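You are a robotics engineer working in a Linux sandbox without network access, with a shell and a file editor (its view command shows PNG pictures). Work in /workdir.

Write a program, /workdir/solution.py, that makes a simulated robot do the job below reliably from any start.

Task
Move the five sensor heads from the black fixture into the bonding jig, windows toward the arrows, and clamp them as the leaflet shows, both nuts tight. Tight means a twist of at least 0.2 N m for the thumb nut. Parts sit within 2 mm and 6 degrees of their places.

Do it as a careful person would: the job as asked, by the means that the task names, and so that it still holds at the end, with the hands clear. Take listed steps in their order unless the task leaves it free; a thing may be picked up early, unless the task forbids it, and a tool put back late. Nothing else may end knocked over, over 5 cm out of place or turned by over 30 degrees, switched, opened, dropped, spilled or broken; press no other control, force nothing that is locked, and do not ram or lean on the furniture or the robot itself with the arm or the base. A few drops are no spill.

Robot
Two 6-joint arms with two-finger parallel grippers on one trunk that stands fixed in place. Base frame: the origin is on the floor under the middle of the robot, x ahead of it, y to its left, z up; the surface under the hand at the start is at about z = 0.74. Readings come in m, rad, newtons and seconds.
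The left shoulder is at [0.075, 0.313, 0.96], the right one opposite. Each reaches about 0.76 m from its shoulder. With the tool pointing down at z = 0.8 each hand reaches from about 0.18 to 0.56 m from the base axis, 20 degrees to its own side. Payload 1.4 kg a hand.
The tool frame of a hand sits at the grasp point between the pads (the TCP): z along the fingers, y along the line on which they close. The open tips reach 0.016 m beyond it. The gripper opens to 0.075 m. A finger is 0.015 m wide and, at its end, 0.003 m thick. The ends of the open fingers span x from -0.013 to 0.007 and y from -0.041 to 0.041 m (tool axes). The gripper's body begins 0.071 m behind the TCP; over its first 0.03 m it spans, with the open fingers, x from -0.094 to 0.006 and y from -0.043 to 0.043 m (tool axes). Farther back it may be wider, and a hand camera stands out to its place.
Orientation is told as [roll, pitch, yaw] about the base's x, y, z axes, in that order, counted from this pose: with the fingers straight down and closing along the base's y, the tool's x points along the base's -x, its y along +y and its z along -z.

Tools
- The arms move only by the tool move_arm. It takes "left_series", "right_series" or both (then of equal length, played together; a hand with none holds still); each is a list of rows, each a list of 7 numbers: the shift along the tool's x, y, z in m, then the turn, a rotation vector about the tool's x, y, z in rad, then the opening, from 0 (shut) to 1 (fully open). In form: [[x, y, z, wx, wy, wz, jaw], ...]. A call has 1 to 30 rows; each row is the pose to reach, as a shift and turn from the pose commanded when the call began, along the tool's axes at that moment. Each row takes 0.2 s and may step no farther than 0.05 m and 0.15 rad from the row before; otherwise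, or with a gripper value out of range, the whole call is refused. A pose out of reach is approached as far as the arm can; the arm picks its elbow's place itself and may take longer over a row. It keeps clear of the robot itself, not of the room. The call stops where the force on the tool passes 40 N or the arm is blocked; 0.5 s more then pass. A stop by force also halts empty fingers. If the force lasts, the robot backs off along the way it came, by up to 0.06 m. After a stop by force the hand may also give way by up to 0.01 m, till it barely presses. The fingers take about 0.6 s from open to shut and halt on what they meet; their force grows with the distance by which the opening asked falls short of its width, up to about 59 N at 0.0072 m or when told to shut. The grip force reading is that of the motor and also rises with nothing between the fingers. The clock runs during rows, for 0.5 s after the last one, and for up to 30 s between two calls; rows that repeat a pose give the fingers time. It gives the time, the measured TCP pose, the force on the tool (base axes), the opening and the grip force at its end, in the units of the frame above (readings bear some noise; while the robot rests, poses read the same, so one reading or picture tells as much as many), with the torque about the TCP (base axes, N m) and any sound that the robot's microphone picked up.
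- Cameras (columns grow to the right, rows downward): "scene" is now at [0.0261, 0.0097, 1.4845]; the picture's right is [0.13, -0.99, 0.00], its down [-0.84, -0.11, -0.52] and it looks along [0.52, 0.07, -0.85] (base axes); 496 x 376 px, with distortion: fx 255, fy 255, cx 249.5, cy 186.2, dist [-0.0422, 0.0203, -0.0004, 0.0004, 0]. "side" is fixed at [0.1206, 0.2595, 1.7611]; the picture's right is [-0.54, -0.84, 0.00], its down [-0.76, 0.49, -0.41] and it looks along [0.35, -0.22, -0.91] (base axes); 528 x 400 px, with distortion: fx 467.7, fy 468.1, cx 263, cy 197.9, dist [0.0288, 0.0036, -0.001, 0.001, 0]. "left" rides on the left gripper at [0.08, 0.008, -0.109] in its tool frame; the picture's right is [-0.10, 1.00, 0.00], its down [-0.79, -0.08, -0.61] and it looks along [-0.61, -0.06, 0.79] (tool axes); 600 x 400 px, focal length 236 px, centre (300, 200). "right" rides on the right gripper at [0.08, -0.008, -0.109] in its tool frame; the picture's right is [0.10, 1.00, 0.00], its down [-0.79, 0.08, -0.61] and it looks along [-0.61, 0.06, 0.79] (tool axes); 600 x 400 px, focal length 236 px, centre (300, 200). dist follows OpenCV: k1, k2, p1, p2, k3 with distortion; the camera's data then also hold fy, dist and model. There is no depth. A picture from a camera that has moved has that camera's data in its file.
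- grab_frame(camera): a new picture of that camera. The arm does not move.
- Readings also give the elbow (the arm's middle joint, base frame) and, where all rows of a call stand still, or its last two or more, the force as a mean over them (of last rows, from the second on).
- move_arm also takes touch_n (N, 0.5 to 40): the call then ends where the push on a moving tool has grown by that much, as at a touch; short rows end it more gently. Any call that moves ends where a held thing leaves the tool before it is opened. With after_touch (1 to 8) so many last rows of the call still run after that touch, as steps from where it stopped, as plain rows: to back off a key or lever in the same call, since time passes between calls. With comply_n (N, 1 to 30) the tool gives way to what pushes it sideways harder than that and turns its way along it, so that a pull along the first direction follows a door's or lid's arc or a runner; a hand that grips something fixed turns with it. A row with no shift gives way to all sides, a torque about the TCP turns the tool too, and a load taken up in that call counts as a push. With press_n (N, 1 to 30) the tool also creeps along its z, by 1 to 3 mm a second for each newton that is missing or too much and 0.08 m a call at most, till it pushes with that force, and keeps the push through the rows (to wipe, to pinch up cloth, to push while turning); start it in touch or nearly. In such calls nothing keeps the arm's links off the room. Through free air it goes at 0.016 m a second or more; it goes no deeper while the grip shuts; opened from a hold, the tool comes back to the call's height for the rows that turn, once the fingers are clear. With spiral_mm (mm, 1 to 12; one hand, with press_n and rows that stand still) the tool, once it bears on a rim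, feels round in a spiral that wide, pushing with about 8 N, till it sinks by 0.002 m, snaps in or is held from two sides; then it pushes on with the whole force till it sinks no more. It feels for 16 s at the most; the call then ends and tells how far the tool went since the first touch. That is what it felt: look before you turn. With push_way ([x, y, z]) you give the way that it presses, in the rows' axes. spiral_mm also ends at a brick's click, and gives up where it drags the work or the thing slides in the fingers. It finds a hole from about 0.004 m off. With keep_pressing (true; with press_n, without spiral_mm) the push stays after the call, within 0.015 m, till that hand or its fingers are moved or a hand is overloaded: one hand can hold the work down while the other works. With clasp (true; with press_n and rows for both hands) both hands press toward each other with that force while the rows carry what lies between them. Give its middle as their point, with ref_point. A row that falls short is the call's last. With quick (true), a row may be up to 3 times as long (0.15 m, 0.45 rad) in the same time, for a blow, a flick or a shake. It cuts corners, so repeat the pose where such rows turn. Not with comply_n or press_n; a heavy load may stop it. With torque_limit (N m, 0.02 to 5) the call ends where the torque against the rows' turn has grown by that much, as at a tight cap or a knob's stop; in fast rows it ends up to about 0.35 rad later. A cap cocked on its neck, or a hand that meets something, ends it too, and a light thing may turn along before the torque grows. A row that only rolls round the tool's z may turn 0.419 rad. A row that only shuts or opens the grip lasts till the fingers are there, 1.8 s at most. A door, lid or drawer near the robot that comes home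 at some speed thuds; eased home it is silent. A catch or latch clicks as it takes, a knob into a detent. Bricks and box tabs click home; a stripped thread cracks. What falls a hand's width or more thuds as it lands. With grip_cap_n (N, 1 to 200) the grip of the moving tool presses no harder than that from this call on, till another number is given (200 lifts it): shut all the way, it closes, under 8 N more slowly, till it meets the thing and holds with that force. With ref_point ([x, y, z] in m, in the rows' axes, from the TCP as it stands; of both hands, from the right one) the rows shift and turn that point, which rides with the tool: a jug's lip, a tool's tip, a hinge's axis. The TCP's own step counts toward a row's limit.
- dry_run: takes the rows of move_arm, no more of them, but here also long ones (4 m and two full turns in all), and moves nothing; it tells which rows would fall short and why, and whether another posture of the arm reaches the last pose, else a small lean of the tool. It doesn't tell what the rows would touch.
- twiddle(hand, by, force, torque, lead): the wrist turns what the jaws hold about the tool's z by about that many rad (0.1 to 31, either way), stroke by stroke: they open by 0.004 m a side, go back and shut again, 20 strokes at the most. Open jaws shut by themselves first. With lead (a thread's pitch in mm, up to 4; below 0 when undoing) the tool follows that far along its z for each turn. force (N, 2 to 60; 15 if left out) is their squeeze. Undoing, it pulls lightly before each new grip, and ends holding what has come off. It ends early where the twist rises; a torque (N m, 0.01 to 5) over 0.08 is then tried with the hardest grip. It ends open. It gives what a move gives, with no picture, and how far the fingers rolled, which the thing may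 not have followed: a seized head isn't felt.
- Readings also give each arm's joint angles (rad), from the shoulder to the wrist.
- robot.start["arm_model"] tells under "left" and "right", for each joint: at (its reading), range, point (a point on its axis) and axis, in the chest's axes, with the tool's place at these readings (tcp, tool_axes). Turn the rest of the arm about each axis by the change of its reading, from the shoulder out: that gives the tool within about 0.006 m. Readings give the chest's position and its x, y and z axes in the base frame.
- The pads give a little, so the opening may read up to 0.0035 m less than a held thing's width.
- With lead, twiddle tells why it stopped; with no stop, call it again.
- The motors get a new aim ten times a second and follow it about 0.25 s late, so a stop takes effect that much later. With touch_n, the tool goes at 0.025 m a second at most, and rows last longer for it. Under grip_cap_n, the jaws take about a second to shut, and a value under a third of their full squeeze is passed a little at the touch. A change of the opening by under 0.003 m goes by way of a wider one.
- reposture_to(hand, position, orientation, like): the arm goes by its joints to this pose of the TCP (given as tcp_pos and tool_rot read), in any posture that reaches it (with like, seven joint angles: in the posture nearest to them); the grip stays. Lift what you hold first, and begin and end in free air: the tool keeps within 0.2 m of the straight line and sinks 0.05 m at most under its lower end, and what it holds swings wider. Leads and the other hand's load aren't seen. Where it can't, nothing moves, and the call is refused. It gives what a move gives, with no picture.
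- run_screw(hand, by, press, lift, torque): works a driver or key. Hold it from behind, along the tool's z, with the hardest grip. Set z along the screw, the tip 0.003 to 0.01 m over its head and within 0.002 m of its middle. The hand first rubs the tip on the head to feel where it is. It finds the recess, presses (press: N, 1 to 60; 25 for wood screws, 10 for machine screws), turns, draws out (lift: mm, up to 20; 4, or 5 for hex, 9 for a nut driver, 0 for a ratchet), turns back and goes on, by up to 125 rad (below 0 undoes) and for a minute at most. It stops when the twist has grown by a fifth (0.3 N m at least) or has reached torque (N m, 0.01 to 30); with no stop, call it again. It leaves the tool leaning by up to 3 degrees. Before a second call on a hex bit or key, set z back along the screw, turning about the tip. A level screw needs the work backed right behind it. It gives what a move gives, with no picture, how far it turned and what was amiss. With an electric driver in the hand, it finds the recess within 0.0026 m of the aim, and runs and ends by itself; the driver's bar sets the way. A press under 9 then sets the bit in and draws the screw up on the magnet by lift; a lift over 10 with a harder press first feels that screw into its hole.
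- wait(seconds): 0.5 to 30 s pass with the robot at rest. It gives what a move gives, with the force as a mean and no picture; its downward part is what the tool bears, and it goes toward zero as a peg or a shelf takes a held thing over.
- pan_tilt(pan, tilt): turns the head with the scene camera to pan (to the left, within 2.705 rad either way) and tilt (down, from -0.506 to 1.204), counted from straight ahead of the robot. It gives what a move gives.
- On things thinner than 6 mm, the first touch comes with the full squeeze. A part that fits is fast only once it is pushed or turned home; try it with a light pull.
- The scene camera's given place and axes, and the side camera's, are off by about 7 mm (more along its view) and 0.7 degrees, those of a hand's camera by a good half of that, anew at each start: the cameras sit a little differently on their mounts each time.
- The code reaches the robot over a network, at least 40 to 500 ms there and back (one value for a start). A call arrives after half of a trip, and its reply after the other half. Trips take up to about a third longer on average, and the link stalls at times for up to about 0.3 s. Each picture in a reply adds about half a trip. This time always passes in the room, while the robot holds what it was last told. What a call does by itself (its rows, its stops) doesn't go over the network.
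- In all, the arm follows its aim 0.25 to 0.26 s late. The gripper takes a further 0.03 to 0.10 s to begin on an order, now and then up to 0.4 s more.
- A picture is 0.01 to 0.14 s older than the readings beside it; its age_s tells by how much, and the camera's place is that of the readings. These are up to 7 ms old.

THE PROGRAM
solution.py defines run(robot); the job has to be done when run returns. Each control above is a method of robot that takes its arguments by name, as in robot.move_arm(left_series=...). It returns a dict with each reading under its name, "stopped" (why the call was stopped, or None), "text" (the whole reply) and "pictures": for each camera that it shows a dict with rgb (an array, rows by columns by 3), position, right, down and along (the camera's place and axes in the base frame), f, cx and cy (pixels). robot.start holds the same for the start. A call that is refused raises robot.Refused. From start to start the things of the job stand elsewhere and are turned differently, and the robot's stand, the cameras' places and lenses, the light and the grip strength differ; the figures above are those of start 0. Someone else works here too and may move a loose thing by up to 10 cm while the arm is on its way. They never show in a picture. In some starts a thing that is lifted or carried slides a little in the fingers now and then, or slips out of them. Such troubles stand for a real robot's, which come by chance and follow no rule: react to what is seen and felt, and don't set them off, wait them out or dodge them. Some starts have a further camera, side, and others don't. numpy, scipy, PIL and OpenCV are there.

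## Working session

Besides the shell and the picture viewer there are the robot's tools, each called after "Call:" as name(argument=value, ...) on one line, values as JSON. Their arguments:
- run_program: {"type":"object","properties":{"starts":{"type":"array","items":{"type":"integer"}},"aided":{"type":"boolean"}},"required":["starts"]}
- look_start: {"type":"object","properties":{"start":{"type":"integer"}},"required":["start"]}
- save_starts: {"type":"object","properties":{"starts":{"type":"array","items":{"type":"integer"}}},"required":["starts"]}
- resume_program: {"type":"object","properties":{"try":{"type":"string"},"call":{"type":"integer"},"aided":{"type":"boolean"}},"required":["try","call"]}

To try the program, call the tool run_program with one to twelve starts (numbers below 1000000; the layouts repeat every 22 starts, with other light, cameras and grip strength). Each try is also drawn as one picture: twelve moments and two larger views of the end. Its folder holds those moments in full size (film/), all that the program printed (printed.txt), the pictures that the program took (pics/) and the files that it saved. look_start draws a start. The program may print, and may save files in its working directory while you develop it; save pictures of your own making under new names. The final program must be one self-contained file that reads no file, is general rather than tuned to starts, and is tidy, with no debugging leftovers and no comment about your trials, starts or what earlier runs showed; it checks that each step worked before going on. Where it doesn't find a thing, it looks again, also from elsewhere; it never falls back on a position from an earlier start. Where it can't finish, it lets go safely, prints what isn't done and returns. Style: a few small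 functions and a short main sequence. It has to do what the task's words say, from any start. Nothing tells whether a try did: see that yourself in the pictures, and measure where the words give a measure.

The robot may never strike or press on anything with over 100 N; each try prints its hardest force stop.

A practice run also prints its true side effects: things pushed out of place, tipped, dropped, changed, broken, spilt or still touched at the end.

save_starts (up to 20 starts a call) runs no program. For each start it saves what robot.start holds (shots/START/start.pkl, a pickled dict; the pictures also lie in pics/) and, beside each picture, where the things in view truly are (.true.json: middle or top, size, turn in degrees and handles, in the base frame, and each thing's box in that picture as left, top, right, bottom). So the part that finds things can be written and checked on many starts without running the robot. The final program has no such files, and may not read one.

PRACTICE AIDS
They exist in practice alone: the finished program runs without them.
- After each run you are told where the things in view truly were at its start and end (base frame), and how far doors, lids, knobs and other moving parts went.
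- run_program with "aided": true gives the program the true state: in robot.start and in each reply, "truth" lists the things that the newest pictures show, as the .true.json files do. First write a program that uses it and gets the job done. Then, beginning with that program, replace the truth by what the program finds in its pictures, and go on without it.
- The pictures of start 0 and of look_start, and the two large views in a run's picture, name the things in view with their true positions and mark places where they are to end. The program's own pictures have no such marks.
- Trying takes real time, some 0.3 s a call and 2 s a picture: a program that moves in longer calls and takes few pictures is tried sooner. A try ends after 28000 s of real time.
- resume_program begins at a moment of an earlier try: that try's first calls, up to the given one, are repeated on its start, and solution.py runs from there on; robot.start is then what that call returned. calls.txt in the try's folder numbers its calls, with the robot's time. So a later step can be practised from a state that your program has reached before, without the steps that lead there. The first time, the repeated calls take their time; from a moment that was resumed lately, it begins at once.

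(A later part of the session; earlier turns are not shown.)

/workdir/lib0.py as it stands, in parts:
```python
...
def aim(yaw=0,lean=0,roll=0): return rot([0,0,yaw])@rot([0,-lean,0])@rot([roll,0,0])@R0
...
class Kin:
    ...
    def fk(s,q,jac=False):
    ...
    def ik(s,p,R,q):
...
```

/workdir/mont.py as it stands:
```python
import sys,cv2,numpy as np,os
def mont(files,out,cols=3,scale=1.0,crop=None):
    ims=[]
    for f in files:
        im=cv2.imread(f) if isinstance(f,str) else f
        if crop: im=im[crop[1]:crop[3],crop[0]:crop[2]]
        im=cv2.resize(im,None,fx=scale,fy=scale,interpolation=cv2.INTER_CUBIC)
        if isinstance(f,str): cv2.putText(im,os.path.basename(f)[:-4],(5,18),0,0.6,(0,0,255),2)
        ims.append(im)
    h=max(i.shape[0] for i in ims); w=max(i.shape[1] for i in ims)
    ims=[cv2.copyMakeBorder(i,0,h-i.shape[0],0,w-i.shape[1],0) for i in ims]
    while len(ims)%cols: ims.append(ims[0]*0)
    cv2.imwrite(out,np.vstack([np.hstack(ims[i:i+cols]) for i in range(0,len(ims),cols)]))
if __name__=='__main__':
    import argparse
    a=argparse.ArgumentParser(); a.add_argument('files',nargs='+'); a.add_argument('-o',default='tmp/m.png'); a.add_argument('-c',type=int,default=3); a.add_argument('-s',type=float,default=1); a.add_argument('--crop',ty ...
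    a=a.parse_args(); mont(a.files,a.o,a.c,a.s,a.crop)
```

View /workdir/start0/pics/000_scene.png

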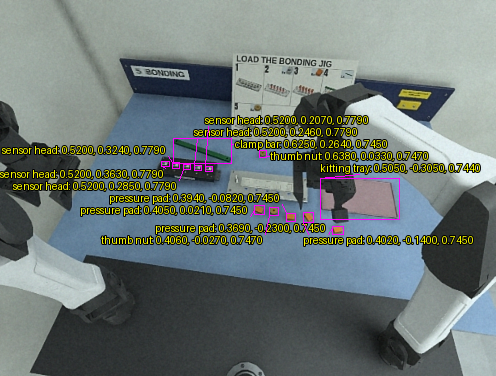

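```bash
cd /workdir && ls runs runs/*/ | head -100; ls tmp; ls shots/0 shots/0/pics; cat runs/006*/calls.txt | head -30
```

```text
runs:
003_start3
004_start0
005_start0
006_start0
007_start0
007_start12

runs/003_start3/:
pics

runs/004_start0/:
calls.txt
film
film.png
log.pkl
pics
printed.txt
solution.py

runs/005_start0/:
calls.txt
film
film.png
log.pkl
pics
printed.txt
solution.py

runs/006_start0/:
calls.txt
film
film.png
log.pkl
pics
printed.txt
solution.py

runs/007_start0/:
calls.txt
film
film.png
log.pkl
pics
printed.txt
solution.py

runs/007_start12/:
calls.txt
film
film.png
log.pkl
pics
printed.txt
solution.py
a.png
an.py
b.png
good.pkl
k.py
m.png
m_scene0.png
m_scene1.png
m_side0.png
m_side1.png
obs0.pkl
obs12.pkl
shots/0:
pics
start.pkl

shots/0/pics:
000_left.json
000_left.png
000_left.true.json
000_right.json
000_right.png
000_right.true.json
000_scene.json
000_scene.png
000_scene.true.json
000_side.json
000_side.png
000_side.true.json
1 2.3 s move_arm
2 4.1 s move_arm
3 5.7 s move_arm
4 6.0 s grab_frame
5 7.7 s move_arm
6 8.0 s grab_frame
7 9.9 s move_arm
8 10.2 s grab_frame
9 12.2 s move_arm
10 12.4 s grab_frame
11 14.4 s move_arm
12 14.6 s grab_frame
13 16.6 s move_arm
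14 16.9 s grab_frame
15 18.8 s move_arm
16 19.1 s grab_frame
17 21.0 s move_arm
18 21.3 s grab_frame
19 23.2 s move_arm
20 23.6 s grab_frame
21 25.3 s move_arm
22 25.6 s grab_frame
23 27.3 s move_arm
24 27.6 s grab_frame
25 29.5 s move_arm
26 29.8 s grab_frame
27 30.2 s grab_frame
28 32.1 s move_arm
29 34.3 s move_arm
30 34.6 s grab_frame
```

```bash
cd /workdir && ls runs/004_start0/pics runs/005_start0/pics | head -80; python3 mont.py $(ls runs/004_start0/pics/*.png | head -12) -c 3 -s 1 -o tmp/m.png
```

```text
runs/004_start0/pics:
000_left.json
000_left.png
000_right.json
000_right.png
000_scene.json
000_scene.png
000_side.json
000_side.png
004_left.json
004_left.png
006_left.json
006_left.png
008_left.json
008_left.png
011_left.json
011_left.png
013_left.json
013_left.png
016_left.json
016_left.png
018_left.json
018_left.png
020_left.json
020_left.png
023_left.json
023_left.png
025_left.json
025_left.png
027_left.json
027_left.png
030_left.json
030_left.png
032_left.json
032_left.png

runs/005_start0/pics:
000_left.json
000_left.png
000_right.json
000_right.png
000_scene.json
000_scene.png
000_side.json
000_side.png
008_left.json
008_left.png
013_left.json
013_left.png
017_left.json
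017_left.png
022_left.json
022_left.png
027_left.json
027_left.png
031_left.json
031_left.png
036_left.json
036_left.png
040_left.json
040_left.png
045_left.json
045_left.png
050_left.json
050_left.png
054_left.json
054_left.png
059_left.json
059_left.png
063_left.json
063_left.png
068_left.json
068_left.png
073_left.json
073_left.png
077_left.json
077_left.png
082_left.json
082_left.png
086_left.json
```

View /workdir/tmp/m.png

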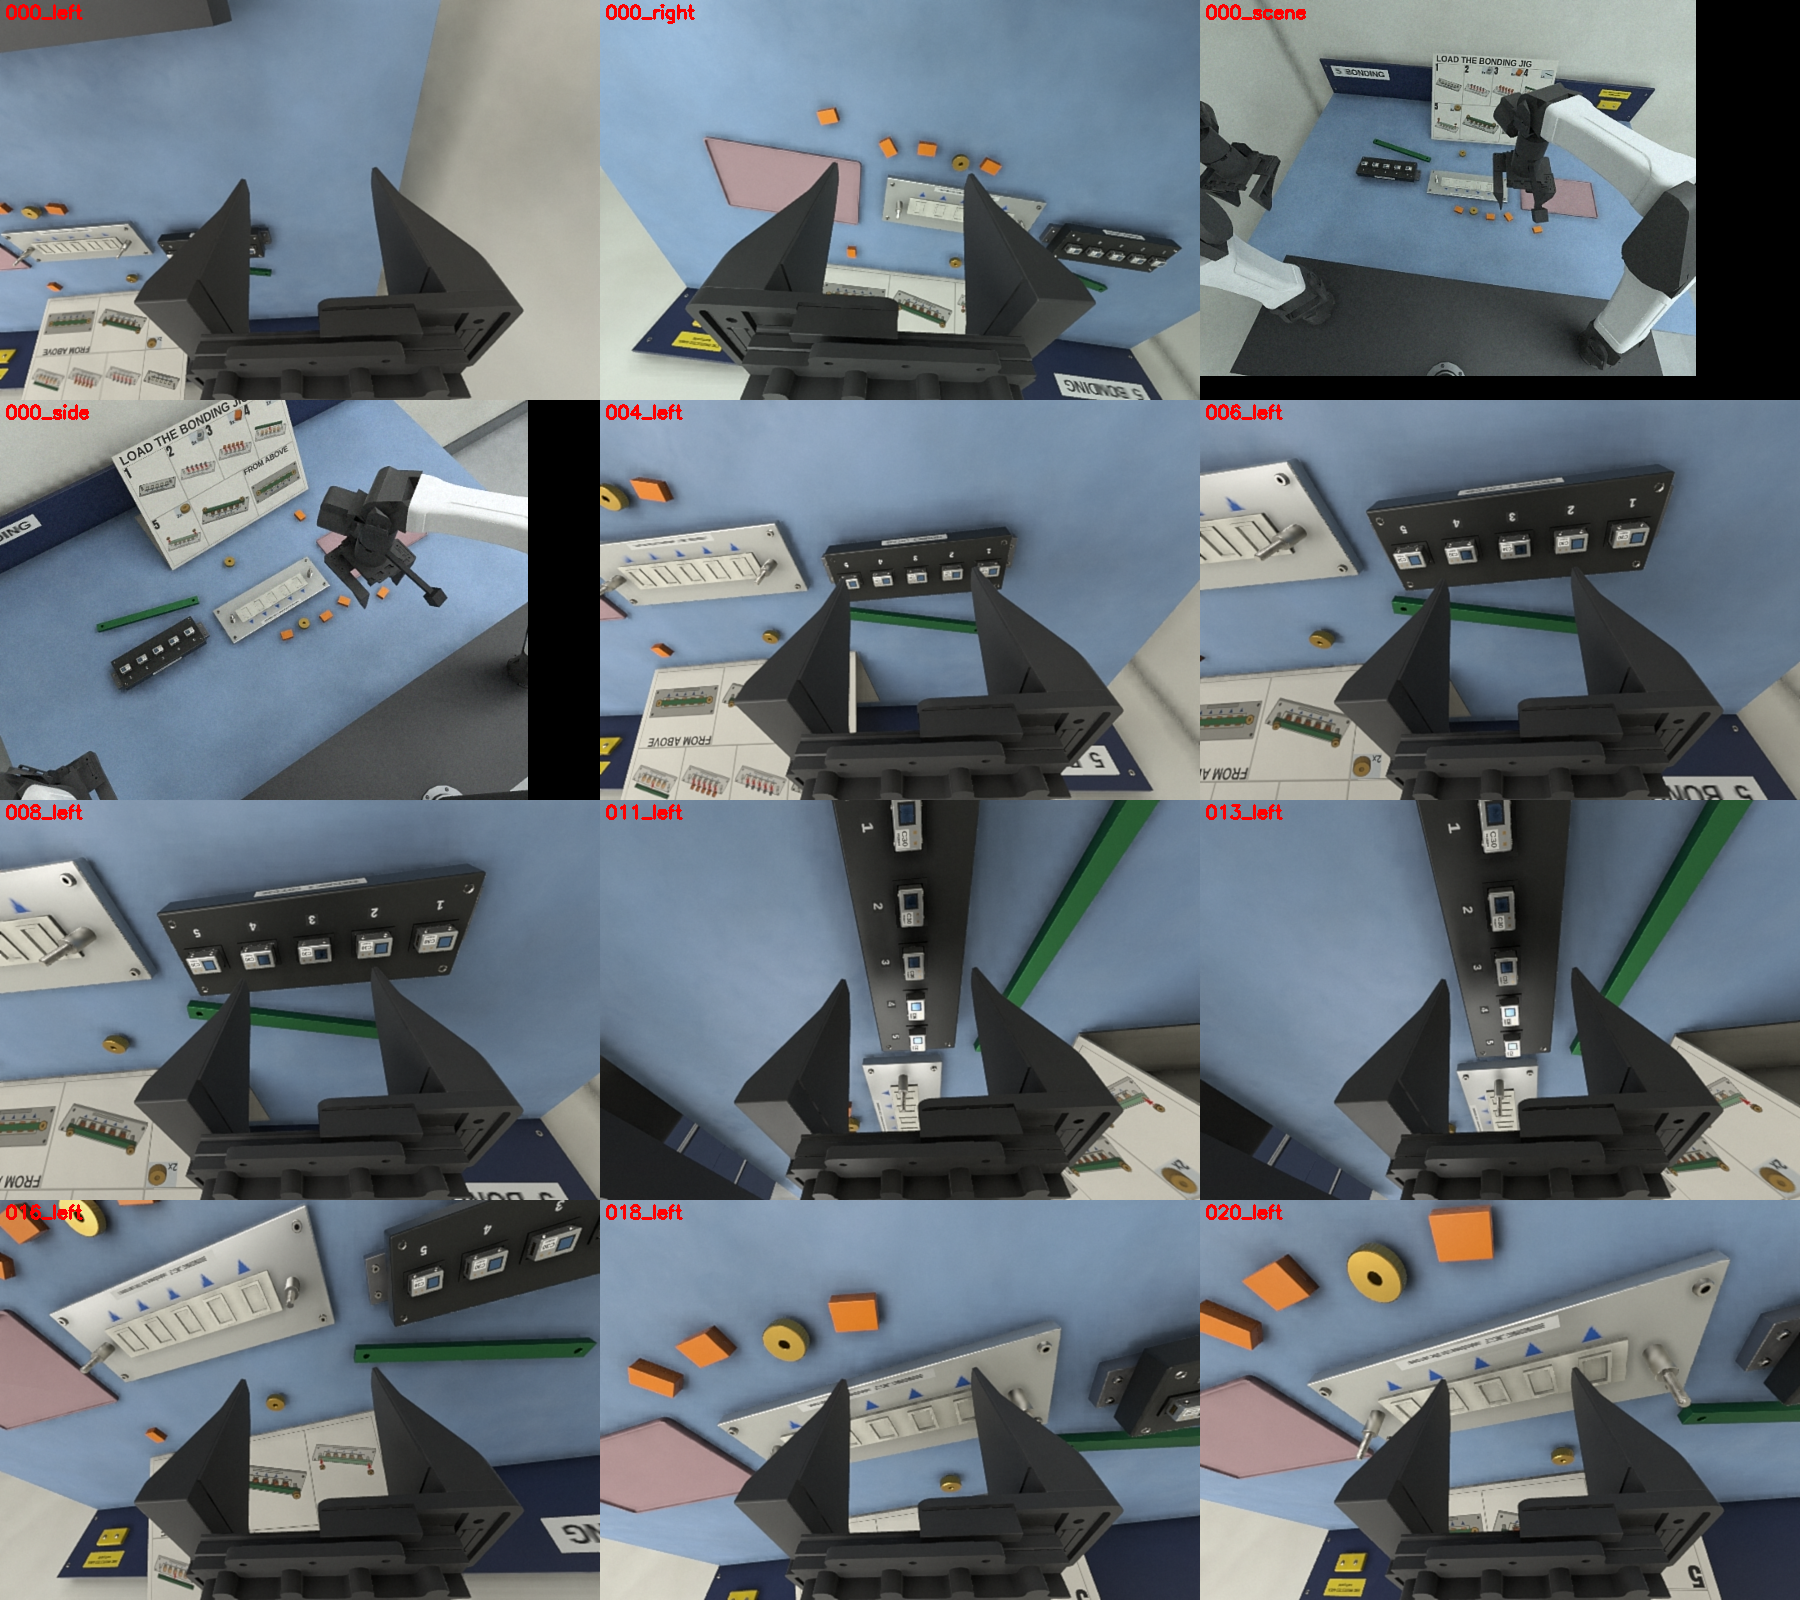

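```bash
cd /workdir && cat > tmp/lay.py <<'E'
import json,glob,pickle,numpy as np
L={}
for s in range(22):
    things={}
    for f in glob.glob(f'shots/{s}/pics/*.true.json'):
        d=json.load(open(f))
        for t in (d if isinstance(d,list) else d.get('things',d)):
            things[(t['name'],tuple(t.get('centre',t.get('middle',[0,0,0]))))]=t
    L[s]=list(things.values())
    H=[t for t in L[s] if t['name']=='sensor head']
    f=lambda n:' '.join('(%d,%d,%d|%d)'%(*[round(1000*x) for x in t['centre']],t.get('yaw',t.get('yaw_deg',0))) for t in L[s] if t['name']==n)
    print(s,'H',len(H),min((t['centre'] for t in H),key=lambda c:c[1]) if H else None,max((t['centre'][1] for t in H),default=0),'P',f('pressure pad'),'N',f('thumb nut'),'B',f('clamp bar'),'T',f('kitting tray'),'L',f('leaflet'))
pickle.dump(L,open('tmp/layouts.pkl','wb'))
E
cat shots/0/pics/000_scene.true.json | head -c 1200; echo; python3 tmp/lay.py
```

```text
{"time_s": 0.0, "things": [{"name": "sensor head", "centre": [0.52, 0.363, 0.779], "size": [0.021, 0.013, 0.01], "yaw": -90.0, "tilt": 0, "foot_top_z": [0.774, 0.784], "box": [161, 161, 169, 166]}, {"name": "pressure pad", "centre": [0.369, -0.23, 0.745], "size": [0.026, 0.018, 0.011], "yaw": -71.0, "tilt": 0, "foot_top_z": [0.74, 0.751], "box": [332, 226, 343, 234]}, {"name": "sensor head", "centre": [0.52, 0.324, 0.779], "size": [0.021, 0.013, 0.01], "yaw": -90.0, "tilt": 0, "foot_top_z": [0.774, 0.784], "box": [172, 162, 179, 168]}, {"name": "pressure pad", "centre": [0.394, -0.082, 0.745], "size": [0.026, 0.018, 0.011], "yaw": 91.0, "tilt": 0, "foot_top_z": [0.74, 0.751], "box": [286, 213, 295, 221]}, {"name": "sensor head", "centre": [0.52, 0.285, 0.779], "size": [0.021, 0.013, 0.01], "yaw": -90.0, "tilt": 0, "foot_top_z": [0.774, 0.784],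 "box": [183, 164, 190, 169]}, {"name": "pressure pad", "centre": [0.405, 0.021, 0.745], "size": [0.026, 0.018, 0.011], "yaw": -106.0, "tilt": 0, "foot_top_z": [0.74, 0.751], "box": [254, 205, 264, 214]}, {"name": "sensor head", "centre": [0.52, 0.246, 0.779], "size": [0.021, 0.013, 0.01], "yaw": -90.0, "tilt": 0, "foot_top_z": [0.774, 0.784],
0 H 5 [0.52, 0.207, 0.779] 0.363 P (369,-230,745|-71) (394,-82,745|91) (405,21,745|-106) (658,-190,745|4) (402,-140,745|-145) N (638,33,747|29) (406,-27,747|-137) B (625,264,745|75) T (505,-305,744|-90) L 
1 H 5 [0.57, 0.207, 0.779] 0.363 P (440,2,745|-19) (704,-29,745|-81) (461,-247,745|63) (545,-223,749|83) (560,-366,749|-46) N (661,-126,747|128) (384,-114,747|-159) B (648,38,745|-85) T (575,-321,744|-92) L 
2 H 5 [0.52, 0.307, 0.779] 0.463 P (265,-96,745|159) (620,82,745|-101) (583,-45,745|147) (635,-6,745|130) (312,-1,745|-102) N (673,-181,747|-60) (340,86,747|134) B (363,324,745|-92) T (505,-205,744|-90) L 
3 H 5 [0.529, 0.174, 0.757] 0.363 P (376,-1,745|119) (686,-162,745|-143) (319,-207,745|70) (644,-191,745|-83) (348,-116,745|149) N (452,-261,751|59) (526,-461,747|-22) B (593,-35,745|-83) T (505,-305,744|-90) L (734,104,873|-91)
4 H 5 [0.52, 0.357, 0.779] 0.513 P (694,-198,745|-131) (403,237,745|153) (485,-132,749|-157) (462,-97,749|-75) (423,-60,749|-151) N (411,-13,751|110) (355,-40,751|137) B (579,62,745|-91) T (387,-73,744|-57) L 
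5 H 5 [0.52, 0.257, 0.779] 0.413 P (590,-431,745|108) (404,148,745|165) (276,-274,745|-132) (385,-34,745|-1) (357,-348,745|132) N (636,-109,747|93) (564,-213,751|-51) B (623,184,745|-64) T (505,-255,744|-90) L 
6 H 5 [0.52, 0.257, 0.779] 0.413 P (396,-339,745|-30) (610,-173,749|152) (470,-326,749|-136) (391,21,745|-77) (397,-460,745|-18) N (621,-35,747|123) (298,-77,747|-16) B (675,332,745|29) T (523,-250,744|-112) L 
7 H 5 [0.52, 0.157, 0.779] 0.313 P (434,-109,745|44) (617,-183,745|-133) (382,-75,745|116) (289,-415,745|41) (599,-258,745|25) N (645,-127,747|-20) (459,-303,751|-61) B (336,-134,745|-89) T (505,-355,744|-90) L 
8 H 5 [0.57, 0.207, 0.779] 0.363 P (454,44,745|177) (450,-73,745|167) (707,-119,745|0) (374,-405,745|7) (388,-151,745|178) N (506,-301,751|40) (711,-218,747|-130) B (632,133,745|-93) T (554,-278,744|-93) L 
9 H 5 [0.52, 0.257, 0.779] 0.413 P (597,31,745|116) (317,-273,745|116) (619,-59,745|92) (496,-206,749|-166) (575,-356,749|-158) N (527,-425,749|71) (512,-254,751|34) B (382,132,745|85) T (517,-293,744|-84) L 
10 H 5 [0.52, 0.157, 0.779] 0.313 P (388,-442,745|-102) (457,-304,749|-56) (531,-216,745|85) (262,-160,745|116) (640,-211,745|33) N (397,-140,747|179) (382,14,747|-57) B (581,-63,745|-97) T (506,-374,744|-91) L (720,36,873|-90)
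11 H 5 [0.52, 0.257, 0.779] 0.413 P (385,46,745|173) (585,-31,745|-141) (404,-396,745|17) (315,-65,745|102) (659,-171,745|-106) N (537,-352,751|158) (526,-409,747|161) B (641,-12,745|-84) T (505,-255,744|-90) L 
12 H 5 [0.52, 0.257, 0.779] 0.413 P (361,28,745|15) (582,-62,745|-137) (575,-346,749|-150) (673,-153,745|-138) (365,-83,745|21) N (304,-155,747|136) (463,-437,747|-81) B (631,18,745|-87) T (526,-263,744|-90) L 
13 H 5 [0.52, 0.307, 0.779] 0.463 P (356,81,745|-117) (638,-152,745|-143) (608,-14,745|9) (339,2,745|39) (628,-75,745|124) N (622,66,747|80) (353,-165,747|141) B (617,212,745|69) T (505,-205,744|-90) L 
14 H 5 [0.52, 0.257, 0.779] 0.413 P (527,-187,749|-62) (506,-352,749|-15) (368,-22,745|137) (602,-439,745|164) (350,-320,745|9) N (369,100,747|119) (610,-77,747|-38) B (641,107,745|-80) T (505,-255,744|-90) L 
15 H 5 [0.57, 0.257, 0.779] 0.413 P (440,-444,745|139) (549,-364,749|7) (416,-260,745|54) (402,-117,745|119) (413,-10,745|-166) N (658,14,747|16) (707,-264,747|114) B (428,233,745|55) T (555,-255,744|-90) L 
16 H 5 [0.52, 0.207, 0.779] 0.363 P (429,-362,745|-23) (588,-156,745|-95) (455,-305,745|12) (664,-13,745|111) (400,-141,745|-90) N (357,-79,747|24) (574,-257,751|125) B (302,88,745|76) T (541,-353,744|-90) L 
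17 H 5 [0.52, 0.257, 0.779] 0.413 P (372,107,745|-169) (661,-153,745|16) (343,-99,745|165) (319,-286,745|56) (397,-52,745|-158) N (462,-280,751|-90) (634,-84,747|-48) B (610,142,745|-97) T (505,-255,744|-90) L 
18 H 5 [0.52, 0.207, 0.779] 0.363 P (365,41,745|176) (317,-356,745|-83) (381,-93,745|-91) (543,-326,749|49) (362,-308,745|152) N (654,-194,747|-31) (394,-38,747|74) B (633,95,745|77) T (525,-325,744|-88) L 
19 H 5 [0.52, 0.207, 0.779] 0.363 P (652,-391,745|-35) (396,-319,745|177) (411,49,745|45) (354,-23,745|-36) (490,-337,749|-122) N (313,-221,747|-15) (292,-282,747|-18) B (639,-109,745|87) T (505,-305,744|-90) L 
20 H 5 [0.52, 0.257, 0.779] 0.413 P (415,-31,745|-151) (586,-106,745|-14) (318,-89,745|-93) (633,-151,745|166) (538,-203,749|64) N (524,-337,751|24) (299,-329,747|78) B (610,117,745|-81) T (505,-255,744|-90) L 
21 H 5 [0.52, 0.257, 0.779] 0.413 P (390,41,745|-79) (350,-308,745|-68) (504,-251,749|-156) (407,-377,745|51) (350,-370,745|-83) N (721,-189,747|-104) (298,-22,747|-160) B (607,102,745|-94) T (532,-281,744|-90) L 
```

```bash
cd /workdir && cat > tmp/reach.py <<'E'
import sys; sys.path.insert(0,'/workdir')
from lib0 import *
K={s:Kin(s) for s in('left','right')}
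def sol(side,p,yaw,lean):
    g=1 if side=='left' else -1
    az=np.arctan2(p[1]-.3*g,p[0]-.06)
    q0=np.array([-g*az,.8,1.0,1.0,1.57,0])
    k=K[side]; p0,R_=k.fk(q0)
    q=k.ik(np.array(p),aim(yaw,lean),q0)
    return q
def show(name,side,p,yaw):
    print(name,side,p,'yaw',round(np.degrees(yaw)))
    for l in (-15,0,10,18,25,32,40,50):
        q=sol(side,p,yaw,np.radians(l)); print('    ',l,None if q is None else q.round(2))
show('head place','left',[.5,-.122,.765],0)
show('head place','left',[.5,-.05,.765],0)
show('head place','left',[.55,-.072,.765],0)
show('head place','left',[.5,-.122,.765],-np.pi/2)
show('head pick','left',[.57,.413,.785],-np.pi/2)
show('head pick','left',[.57,.207,.785],-np.pi/2)
show('head pick','left',[.52,.513,.785],-np.pi/2)
show('head pick','left',[.52,.513,.785],0)
show('bar','left',[.55,0.0,.79],-np.pi/2)
show('bar','left',[.55,0.05,.79],-np.pi/2)
show('bar','left',[.5,0.0,.79],-np.pi/2)
show('nut','left',[.55,.108,.80],-.37)
show('nut','right',[.55,-.058,.80],.45)
show('nut','right',[.5,.042,.80],.66)
E
python3 tmp/reach.py
```

```text
head place left [0.5, -0.122, 0.765] yaw 0
     -15 None
     0 None
     10 None
     18 None
     25 None
     32 None
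     40 [0.86 1.31 0.68 0.66 2.08 0.72]
     50 [0.89 1.18 1.01 0.3  2.21 0.67]
head place left [0.5, -0.05, 0.765] yaw 0
     -15 None
     0 None
     10 None
     18 None
     25 [0.71 1.21 0.8  0.79 1.85 0.66]
     32 [0.73 1.09 1.06 0.55 1.93 0.65]
     40 [0.76 1.01 1.27 0.31 2.03 0.63]
     50 [0.8  0.96 1.47 0.01 2.15 0.58]
head place left [0.55, -0.072, 0.765] yaw 0
     -15 None
     0 None
     10 None
     18 None
     25 None
     32 None
     40 [0.73 1.28 0.74 0.56 2.01 0.6 ]
     50 [0.76 1.16 1.08 0.19 2.13 0.55]
head place left [0.5, -0.122, 0.765] yaw -90
     -15 None
     0 None
     10 None
     18 None
     25 None
     32 None
     40 [ 0.67  1.34  0.6   0.72  1.04 -0.77]
     50 [ 0.63  1.21  0.96  0.36  0.91 -0.72]
head pick left [0.57, 0.413, 0.785] yaw -90
     -15 [-0.05  1.17  0.86  1.1   1.83 -1.63]
     0 [-0.13  1.19  0.76  1.2   1.57 -1.71]
     10 [-0.19  1.24  0.62  1.31  1.4  -1.76]
     18 [-0.24  1.37  0.38  1.47  1.27 -1.82]
     25 None
     32 None
     40 None
     50 None
head pick left [0.57, 0.207, 0.785] yaw -90
     -15 None
     0 [ 0.26  1.32  0.49  1.33  1.57 -1.31]
     10 [ 0.21  1.21  0.69  1.21  1.4  -1.36]
     18 [ 0.16  1.17  0.77  1.15  1.26 -1.4 ]
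     25 [ 0.12  1.15  0.82  1.11  1.14 -1.44]
     32 [ 0.08  1.14  0.86  1.09  1.01 -1.47]
     40 [ 0.04  1.15  0.87  1.09  0.87 -1.52]
     50 [-0.01  1.19  0.85  1.12  0.7  -1.59]
head pick left [0.52, 0.513, 0.785] yaw -90
     -15 [-0.27  0.98  1.23  0.86  1.82 -1.85]
     0 [-0.35  1.04  1.05  1.05  1.57 -1.92]
     10 [-0.41  1.12  0.87  1.22  1.41 -1.98]
     18 [-0.45  1.24  0.63  1.41  1.29 -2.04]
     25 None
     32 None
     40 None
     50 None
head pick left [0.52, 0.513, 0.785] yaw 0
     -15 None
     0 None
     10 [-0.42  1.14  0.84  1.01  1.5  -0.42]
     18 [-0.44  0.97  1.16  0.72  1.44 -0.42]
     25 [-0.46  0.87  1.37  0.5   1.38 -0.42]
     32 [-0.48  0.8   1.55  0.28  1.32 -0.42]
     40 [-0.5   0.74  1.73  0.04  1.26 -0.4 ]
     50 [-0.53  0.71  1.91 -0.28  1.17 -0.36]
bar left [0.55, 0.0, 0.79] yaw -90
     -15 None
     0 None
     10 None
     18 None
     25 None
     32 [ 0.47  1.35  0.44  1.08  1.08 -1.03]
     40 [ 0.43  1.2   0.77  0.83  0.95 -1.03]
     50 [ 0.39  1.13  0.99  0.6   0.78 -1.  ]
bar left [0.55, 0.05, 0.79] yaw -90
     -15 None
     0 None
     10 None
     18 None
     25 [ 0.42  1.26  0.59  1.1   1.17 -1.11]
     32 [ 0.39  1.17  0.8   0.95  1.06 -1.12]
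     40 [ 0.35  1.11  0.95  0.81  0.92 -1.13]
     50 [ 0.3   1.07  1.09  0.64  0.75 -1.12]
bar left [0.5, 0.0, 0.79] yaw -90
     -15 None
     0 None
     10 None
     18 [ 0.58  1.17  0.75  1.04  1.31 -0.96]
     25 [ 0.55  1.07  0.95  0.87  1.2  -0.98]
     32 [ 0.52  1.01  1.11  0.73  1.09 -0.98]
     40 [ 0.48  0.96  1.25  0.57  0.96 -0.98]
     50 [ 0.43  0.92  1.4   0.36  0.8  -0.95]
nut left [0.55, 0.108, 0.8] yaw -21
     -15 None
     0 None
     10 [0.37 1.33 0.39 1.24 1.57 0.  ]
     18 [0.37 1.04 0.98 0.81 1.57 0.  ]
     25 [0.37 0.91 1.26 0.54 1.57 0.  ]
     32 [0.37 0.81 1.47 0.3  1.57 0.  ]
     40 [0.37 0.74 1.68 0.03 1.57 0.  ]
     50 [ 0.37  0.69  1.88 -0.31  1.57  0.  ]
nut right [0.55, -0.058, 0.8] yaw 26
     -15 None
     0 None
     10 None
     18 [0.46 1.17 0.73 0.93 1.57 0.01]
     25 [0.46 1.   1.08 0.63 1.57 0.01]
     32 [0.46 0.89 1.33 0.37 1.58 0.01]
     40 [0.46 0.8  1.55 0.09 1.58 0.01]
     50 [ 0.46  0.75  1.77 -0.26  1.58  0.01]
nut right [0.5, 0.042, 0.8] yaw 38
     -15 None
     0 None
     10 None
     18 [0.66 1.28 0.51 1.04 1.57 0.  ]
     25 [0.66 1.05 0.98 0.68 1.57 0.  ]
     32 [0.66 0.93 1.25 0.41 1.57 0.  ]
     40 [0.66 0.84 1.48 0.12 1.57 0.  ]
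     50 [ 0.66  0.78  1.71 -0.23  1.57  0.  ]
```

```bash
cd /workdir && cat > tmp/kp.py <<'E'
import sys; sys.path.insert(0,'/workdir')
from vis0 import *
for run in ['007_start0','007_start12']:
  log=pickle.load(open(f'runs/{run}/log.pkl','rb'))
  for side in['left','right']:
    K=Kin(side); A=[];B=[]
    for l in log:
        if l['side']!=side or l['tag']!='step': continue
        p,R,Jm=K.fk(l['q'],True); r=l['r']
        A.append(l['qc']-l['q']); B.append(Jm.T@np.r_[r[side+'_force'],r[side+'_wrist_torque']])
    A,B=np.array(A),np.array(B)
    print(run,side)
    for j in range(6):
        c=np.polyfit(A[:,j],B[:,j],1); print('  ',j,c.round(3),'res',np.std(B[:,j]-np.polyval(c,A[:,j])).round(3),'rng',A[:,j].min().round(4),A[:,j].max().round(4), 'tau',B[:,j].min().round(2),B[:,j].max().round(2))
print(log[5]['r']['text'])
E
python3 tmp/kp.py
```

```text
007_start0 left
   0 [-33.958  -0.026] res 0.298 rng -0.0114 0.0145 tau -0.87 0.81
   1 [-1.622  0.15 ] res 1.013 rng -0.0454 0.0374 tau -1.53 2.29
   2 [-66.714  -0.008] res 1.199 rng -0.033 0.0277 tau -2.76 3.07
   3 [16.446  0.227] res 1.347 rng -0.0273 0.0275 tau -2.35 2.45
   4 [-2.737 -0.012] res 0.126 rng -0.017 0.0216 tau -0.35 0.25
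   5 [-3.387 -0.017] res 0.127 rng -0.0212 0.0234 tau -0.35 0.27
007_start0 right
   0 [-24.999   0.009] res 0.217 rng -0.0121 0.012 tau -0.6 0.75
   1 [1.28  0.282] res 0.705 rng -0.043 0.0337 tau -1.24 1.41
   2 [-74.165  -0.139] res 0.917 rng -0.035 0.0235 tau -2.5 2.63
   3 [9.002 0.365] res 1.159 rng -0.0258 0.0283 tau -1.98 1.9
   4 [-4.332  0.02 ] res 0.111 rng -0.0186 0.0202 tau -0.36 0.31
   5 [-4.418 -0.039] res 0.104 rng -0.0205 0.0199 tau -0.3 0.23
007_start12 left
   0 [-32.466  -0.134] res 0.31 rng -0.0097 0.0085 tau -0.9 0.83
   1 [-8.65   0.444] res 0.963 rng -0.0404 0.0356 tau -1.6 2.36
   2 [-83.221  -0.211] res 0.87 rng -0.0322 0.0214 tau -3.02 3.0
   3 [4.142 0.576] res 1.237 rng -0.0242 0.0251 tau -2.49 2.44
   4 [-2.881  0.021] res 0.124 rng -0.0158 0.0181 tau -0.33 0.36
   5 [-3.74  -0.054] res 0.123 rng -0.0195 0.0194 tau -0.32 0.32
007_start12 right
   0 [-35.239   0.076] res 0.214 rng -0.011 0.0128 tau -0.67 0.74
   1 [-4.916  0.182] res 0.829 rng -0.0393 0.0346 tau -1.31 1.73
   2 [-75.986  -0.06 ] res 0.822 rng -0.0319 0.0214 tau -2.46 2.75
   3 [26.59   0.252] res 1.073 rng -0.023 0.0206 tau -1.87 2.04
   4 [-3.158  0.009] res 0.146 rng -0.0165 0.0165 tau -0.33 0.32
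   5 [-5.444 -0.022] res 0.094 rng -0.0164 0.0143 tau -0.29 0.25
time: 9.4
left_tcp_pos: [0.52, 0.0442, 0.8345]
left_tool_rot: [-0.007, -0.424, -0.035]
left_force: [-6.8, 3.9, 0.3]
left_wrist_torque: [-0.04, -0.06, 0.07]
left_finger_gap: 0.0152
left_finger_force: 0.0
left_joint angles: [0.531, 0.897, 0.0, 1.121, 0.744, 1.761, 0.457]
left_elbow: [0.2549, 0.185, 1.1248]
right_tcp_pos: [0.2932, -0.3973, 0.9697]
right_tool_rot: [0.003, 0.014, -0.005]
right_force: [-3.3, 1.5, -2.9]
right_wrist_torque: [0.01, 0.02, -0.08]
right_finger_gap: 0.0144
right_finger_force: 0.1
right_joint angles: [-0.337, 0.098, 0.0, 1.768, 1.292, 1.571, -0.332]
right_elbow: [0.1029, -0.3149, 1.223]
left joints allow a turn about the tool's z of: [2.618, -1.571]
chest position: [-0.0001, 0.0001, 0.9599]
chest axes: [[1.0, 0.0, 0.0], [0.0, 1.0, 0.0], [0.0, 0.0, 1.0]]
head pan, tilt: [-0.04, 0.991]
```

```bash
cd /workdir && cat > tmp/z.py <<'E'
import sys; sys.path.insert(0,'/workdir')
from vis0 import *
log=pickle.load(open('runs/006_start0/log.pkl','rb'))
ims=[]
for l in log:
    if 'pic' in l and l['tag'].startswith('jaw'):
        ims.append(l['pic']['rgb'][...,::-1].copy()); print(l['side'],l['r'][l['side']+'_finger_gap'])
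g=lambda im:(255*(im/255.)**.6).astype(np.uint8)
mont([g(ims[i]) for i in (0,2,4,5)],'tmp/m.png',2,2.2,crop=(120,140,540,400))
E
python3 tmp/z.py
```

```text
left 0.0751
right 0.0751
left 0.0529
right 0.0529
left 0.038
right 0.038
left 0.023
right 0.023
left 0.011
right 0.011
left 0.0
right 0.0
```

View /workdir/tmp/m.png

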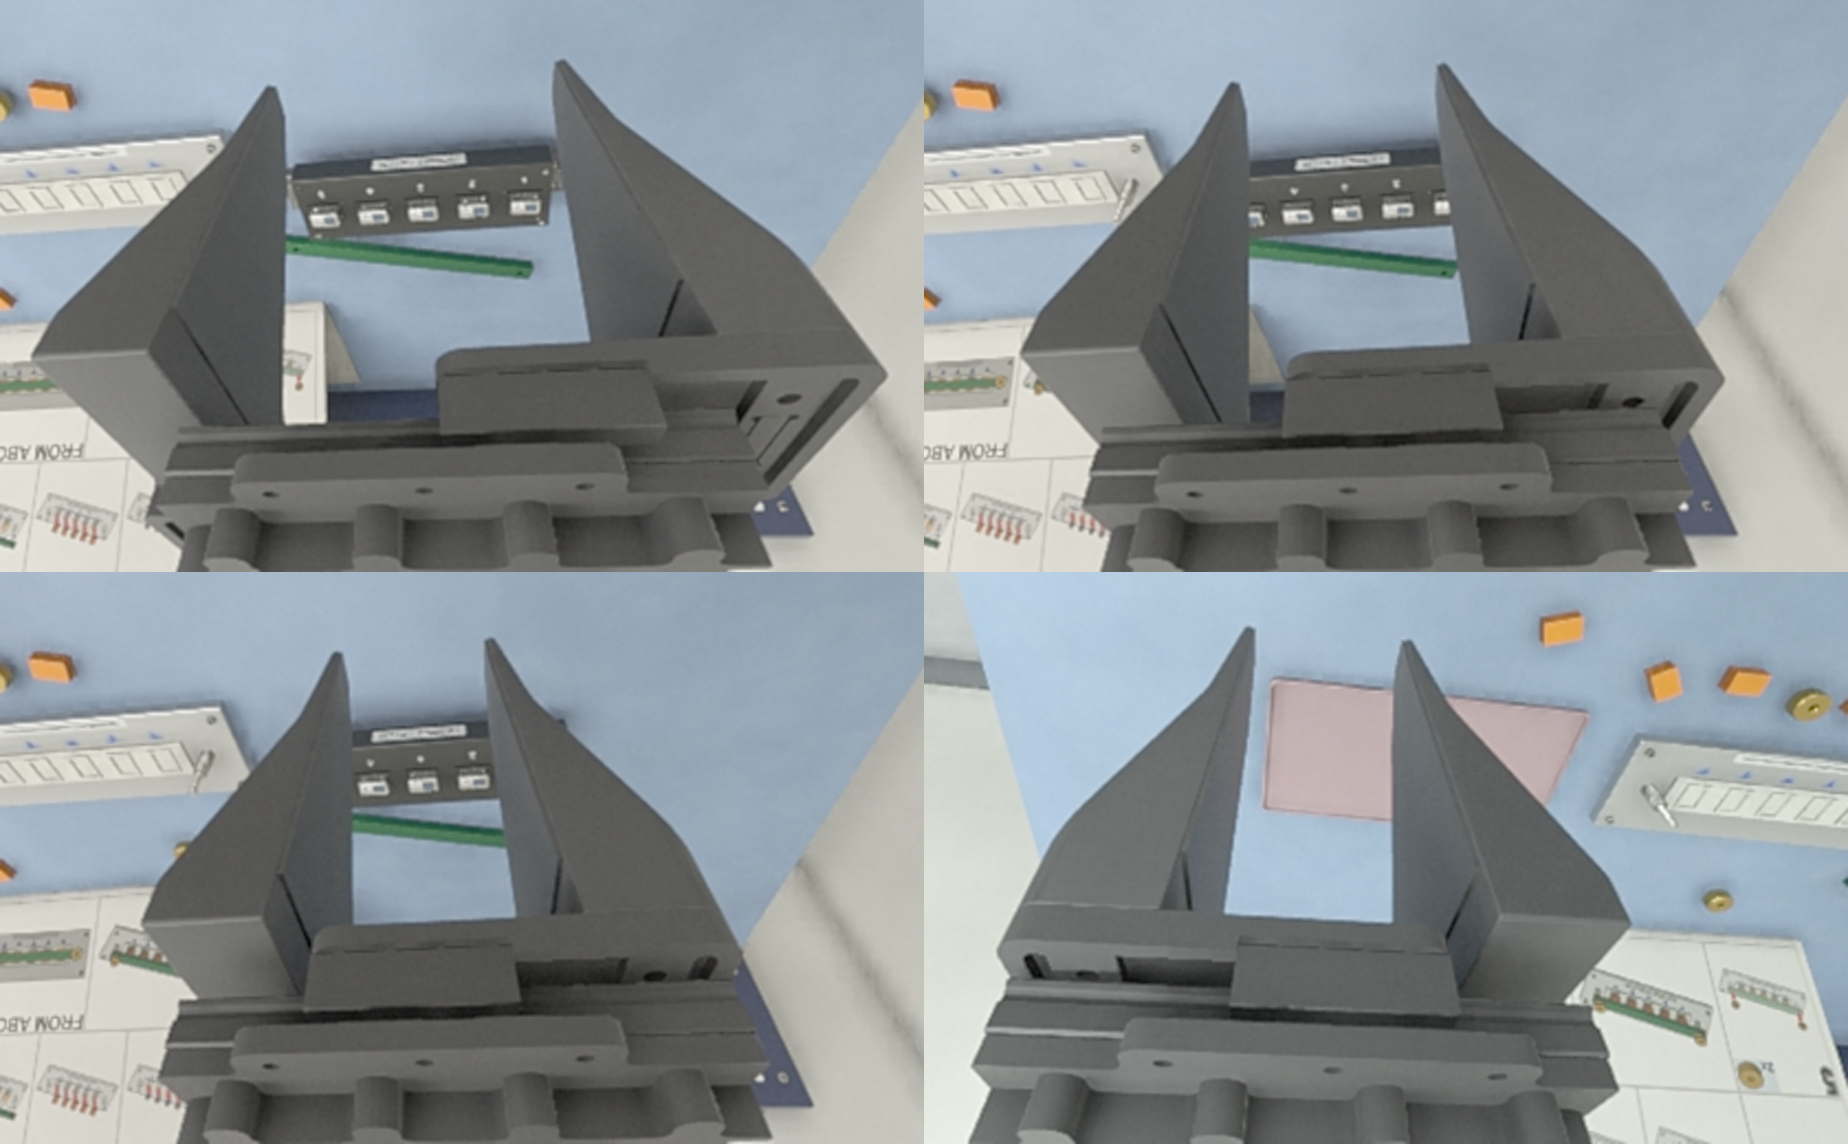

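```bash
cd /workdir && cat > tmp/z.py <<'E'
import sys; sys.path.insert(0,'/workdir')
from vis0 import *
ims=[]
for run in ['007_start0','007_start12']:
    log=pickle.load(open(f'runs/{run}/log.pkl','rb'))
    P=[l for l in log if 'pic' in l]
    ims.append(P[5]['pic']['rgb'][...,::-1].copy())
    print({k:v for k,v in P[5]['pic'].items() if k!='rgb'})
mont(ims,'tmp/m.png',1,3.2,crop=(0,20,600,230))
E
python3 tmp/z.py
```

```text
{'position': array([0.3956, 0.0569, 0.9031]), 'right': array([0.1092, 0.9932, 0.0422]), 'down': array([ 0.4773, -0.0895,  0.8742]), 'along': array([ 0.8719, -0.0753, -0.4838]), 'f': 235.6, 'cx': 300.0, 'cy': 200.0, 'age_s': 0.032}
{'position': array([0.3994, 0.0599, 0.9052]), 'right': array([0.1163, 0.9929, 0.0255]), 'down': array([ 0.4749, -0.0782,  0.8765]), 'along': array([ 0.8723, -0.0899, -0.4806]), 'f': 235.6, 'cx': 300.0, 'cy': 200.0, 'age_s': 0.035}
```

View /workdir/tmp/m.png

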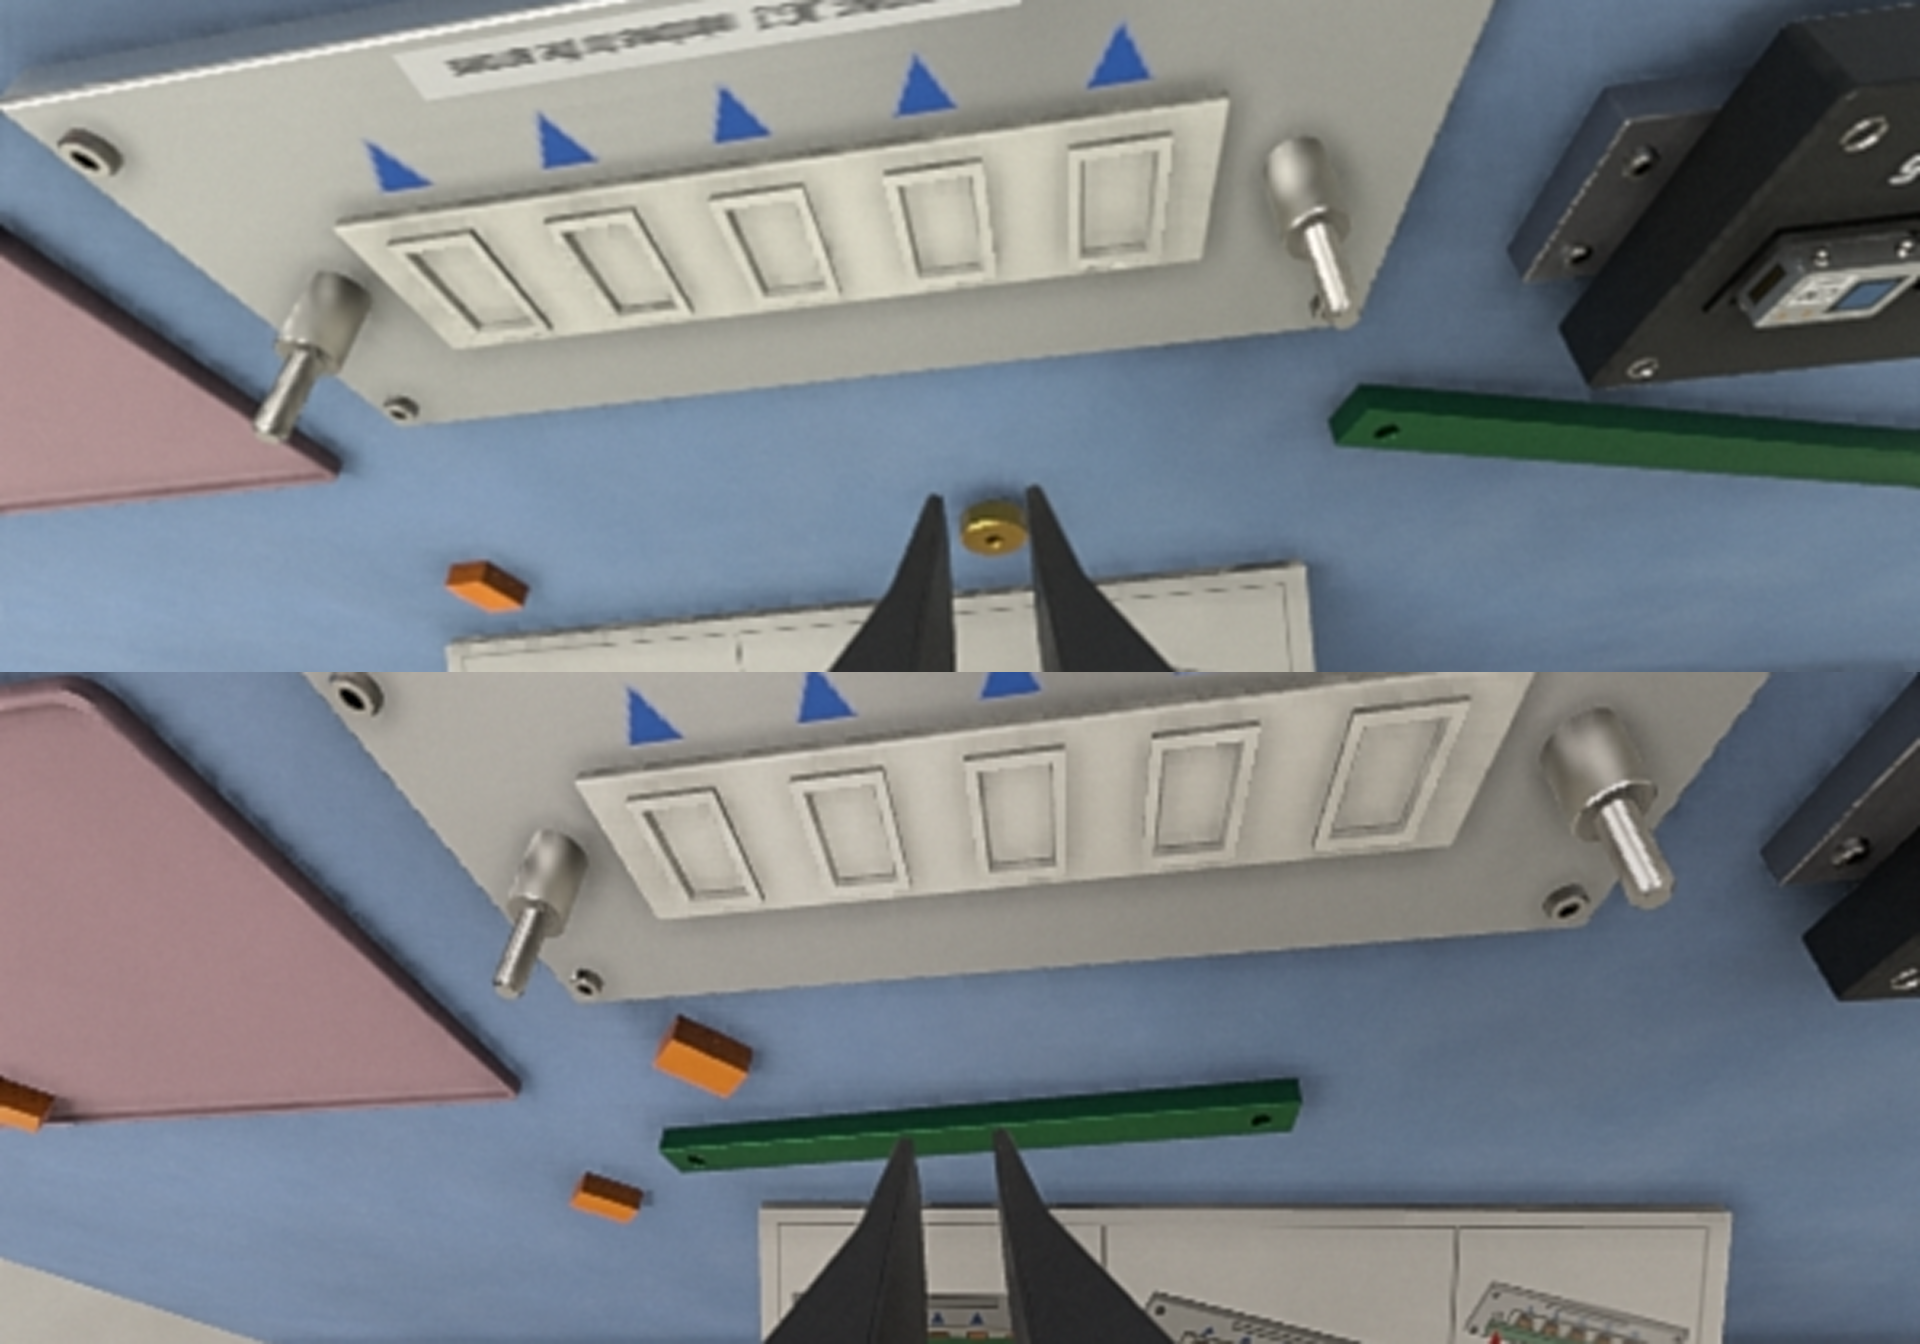

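```bash
cd /workdir && cat > tmp/z.py <<'E'
import sys; sys.path.insert(0,'/workdir')
from vis0 import *
def crop(f,c,r=45): 
    im=cv2.imread(f); im=cv2.copyMakeBorder(im,60,60,60,60,0); return im[c[1]+60-r:c[1]+60+r,c[0]+60-r:c[0]+60+r]
p='runs/004_start0/pics/'
ims=[crop(p+'011_left.png',(308,40)),crop(p+'011_left.png',(310,105)),crop(p+'011_left.png',(315,205)),crop(p+'008_left.png',(375,145)),
crop(p+'016_left.png',(487,65)),crop(p+'016_left.png',(555,45)),crop(p+'020_left.png',(177,72)),crop(p+'020_left.png',(262,40))]
mont(ims,'tmp/m.png',4,5)
E
python3 tmp/z.py
```

```text
(no output)
```

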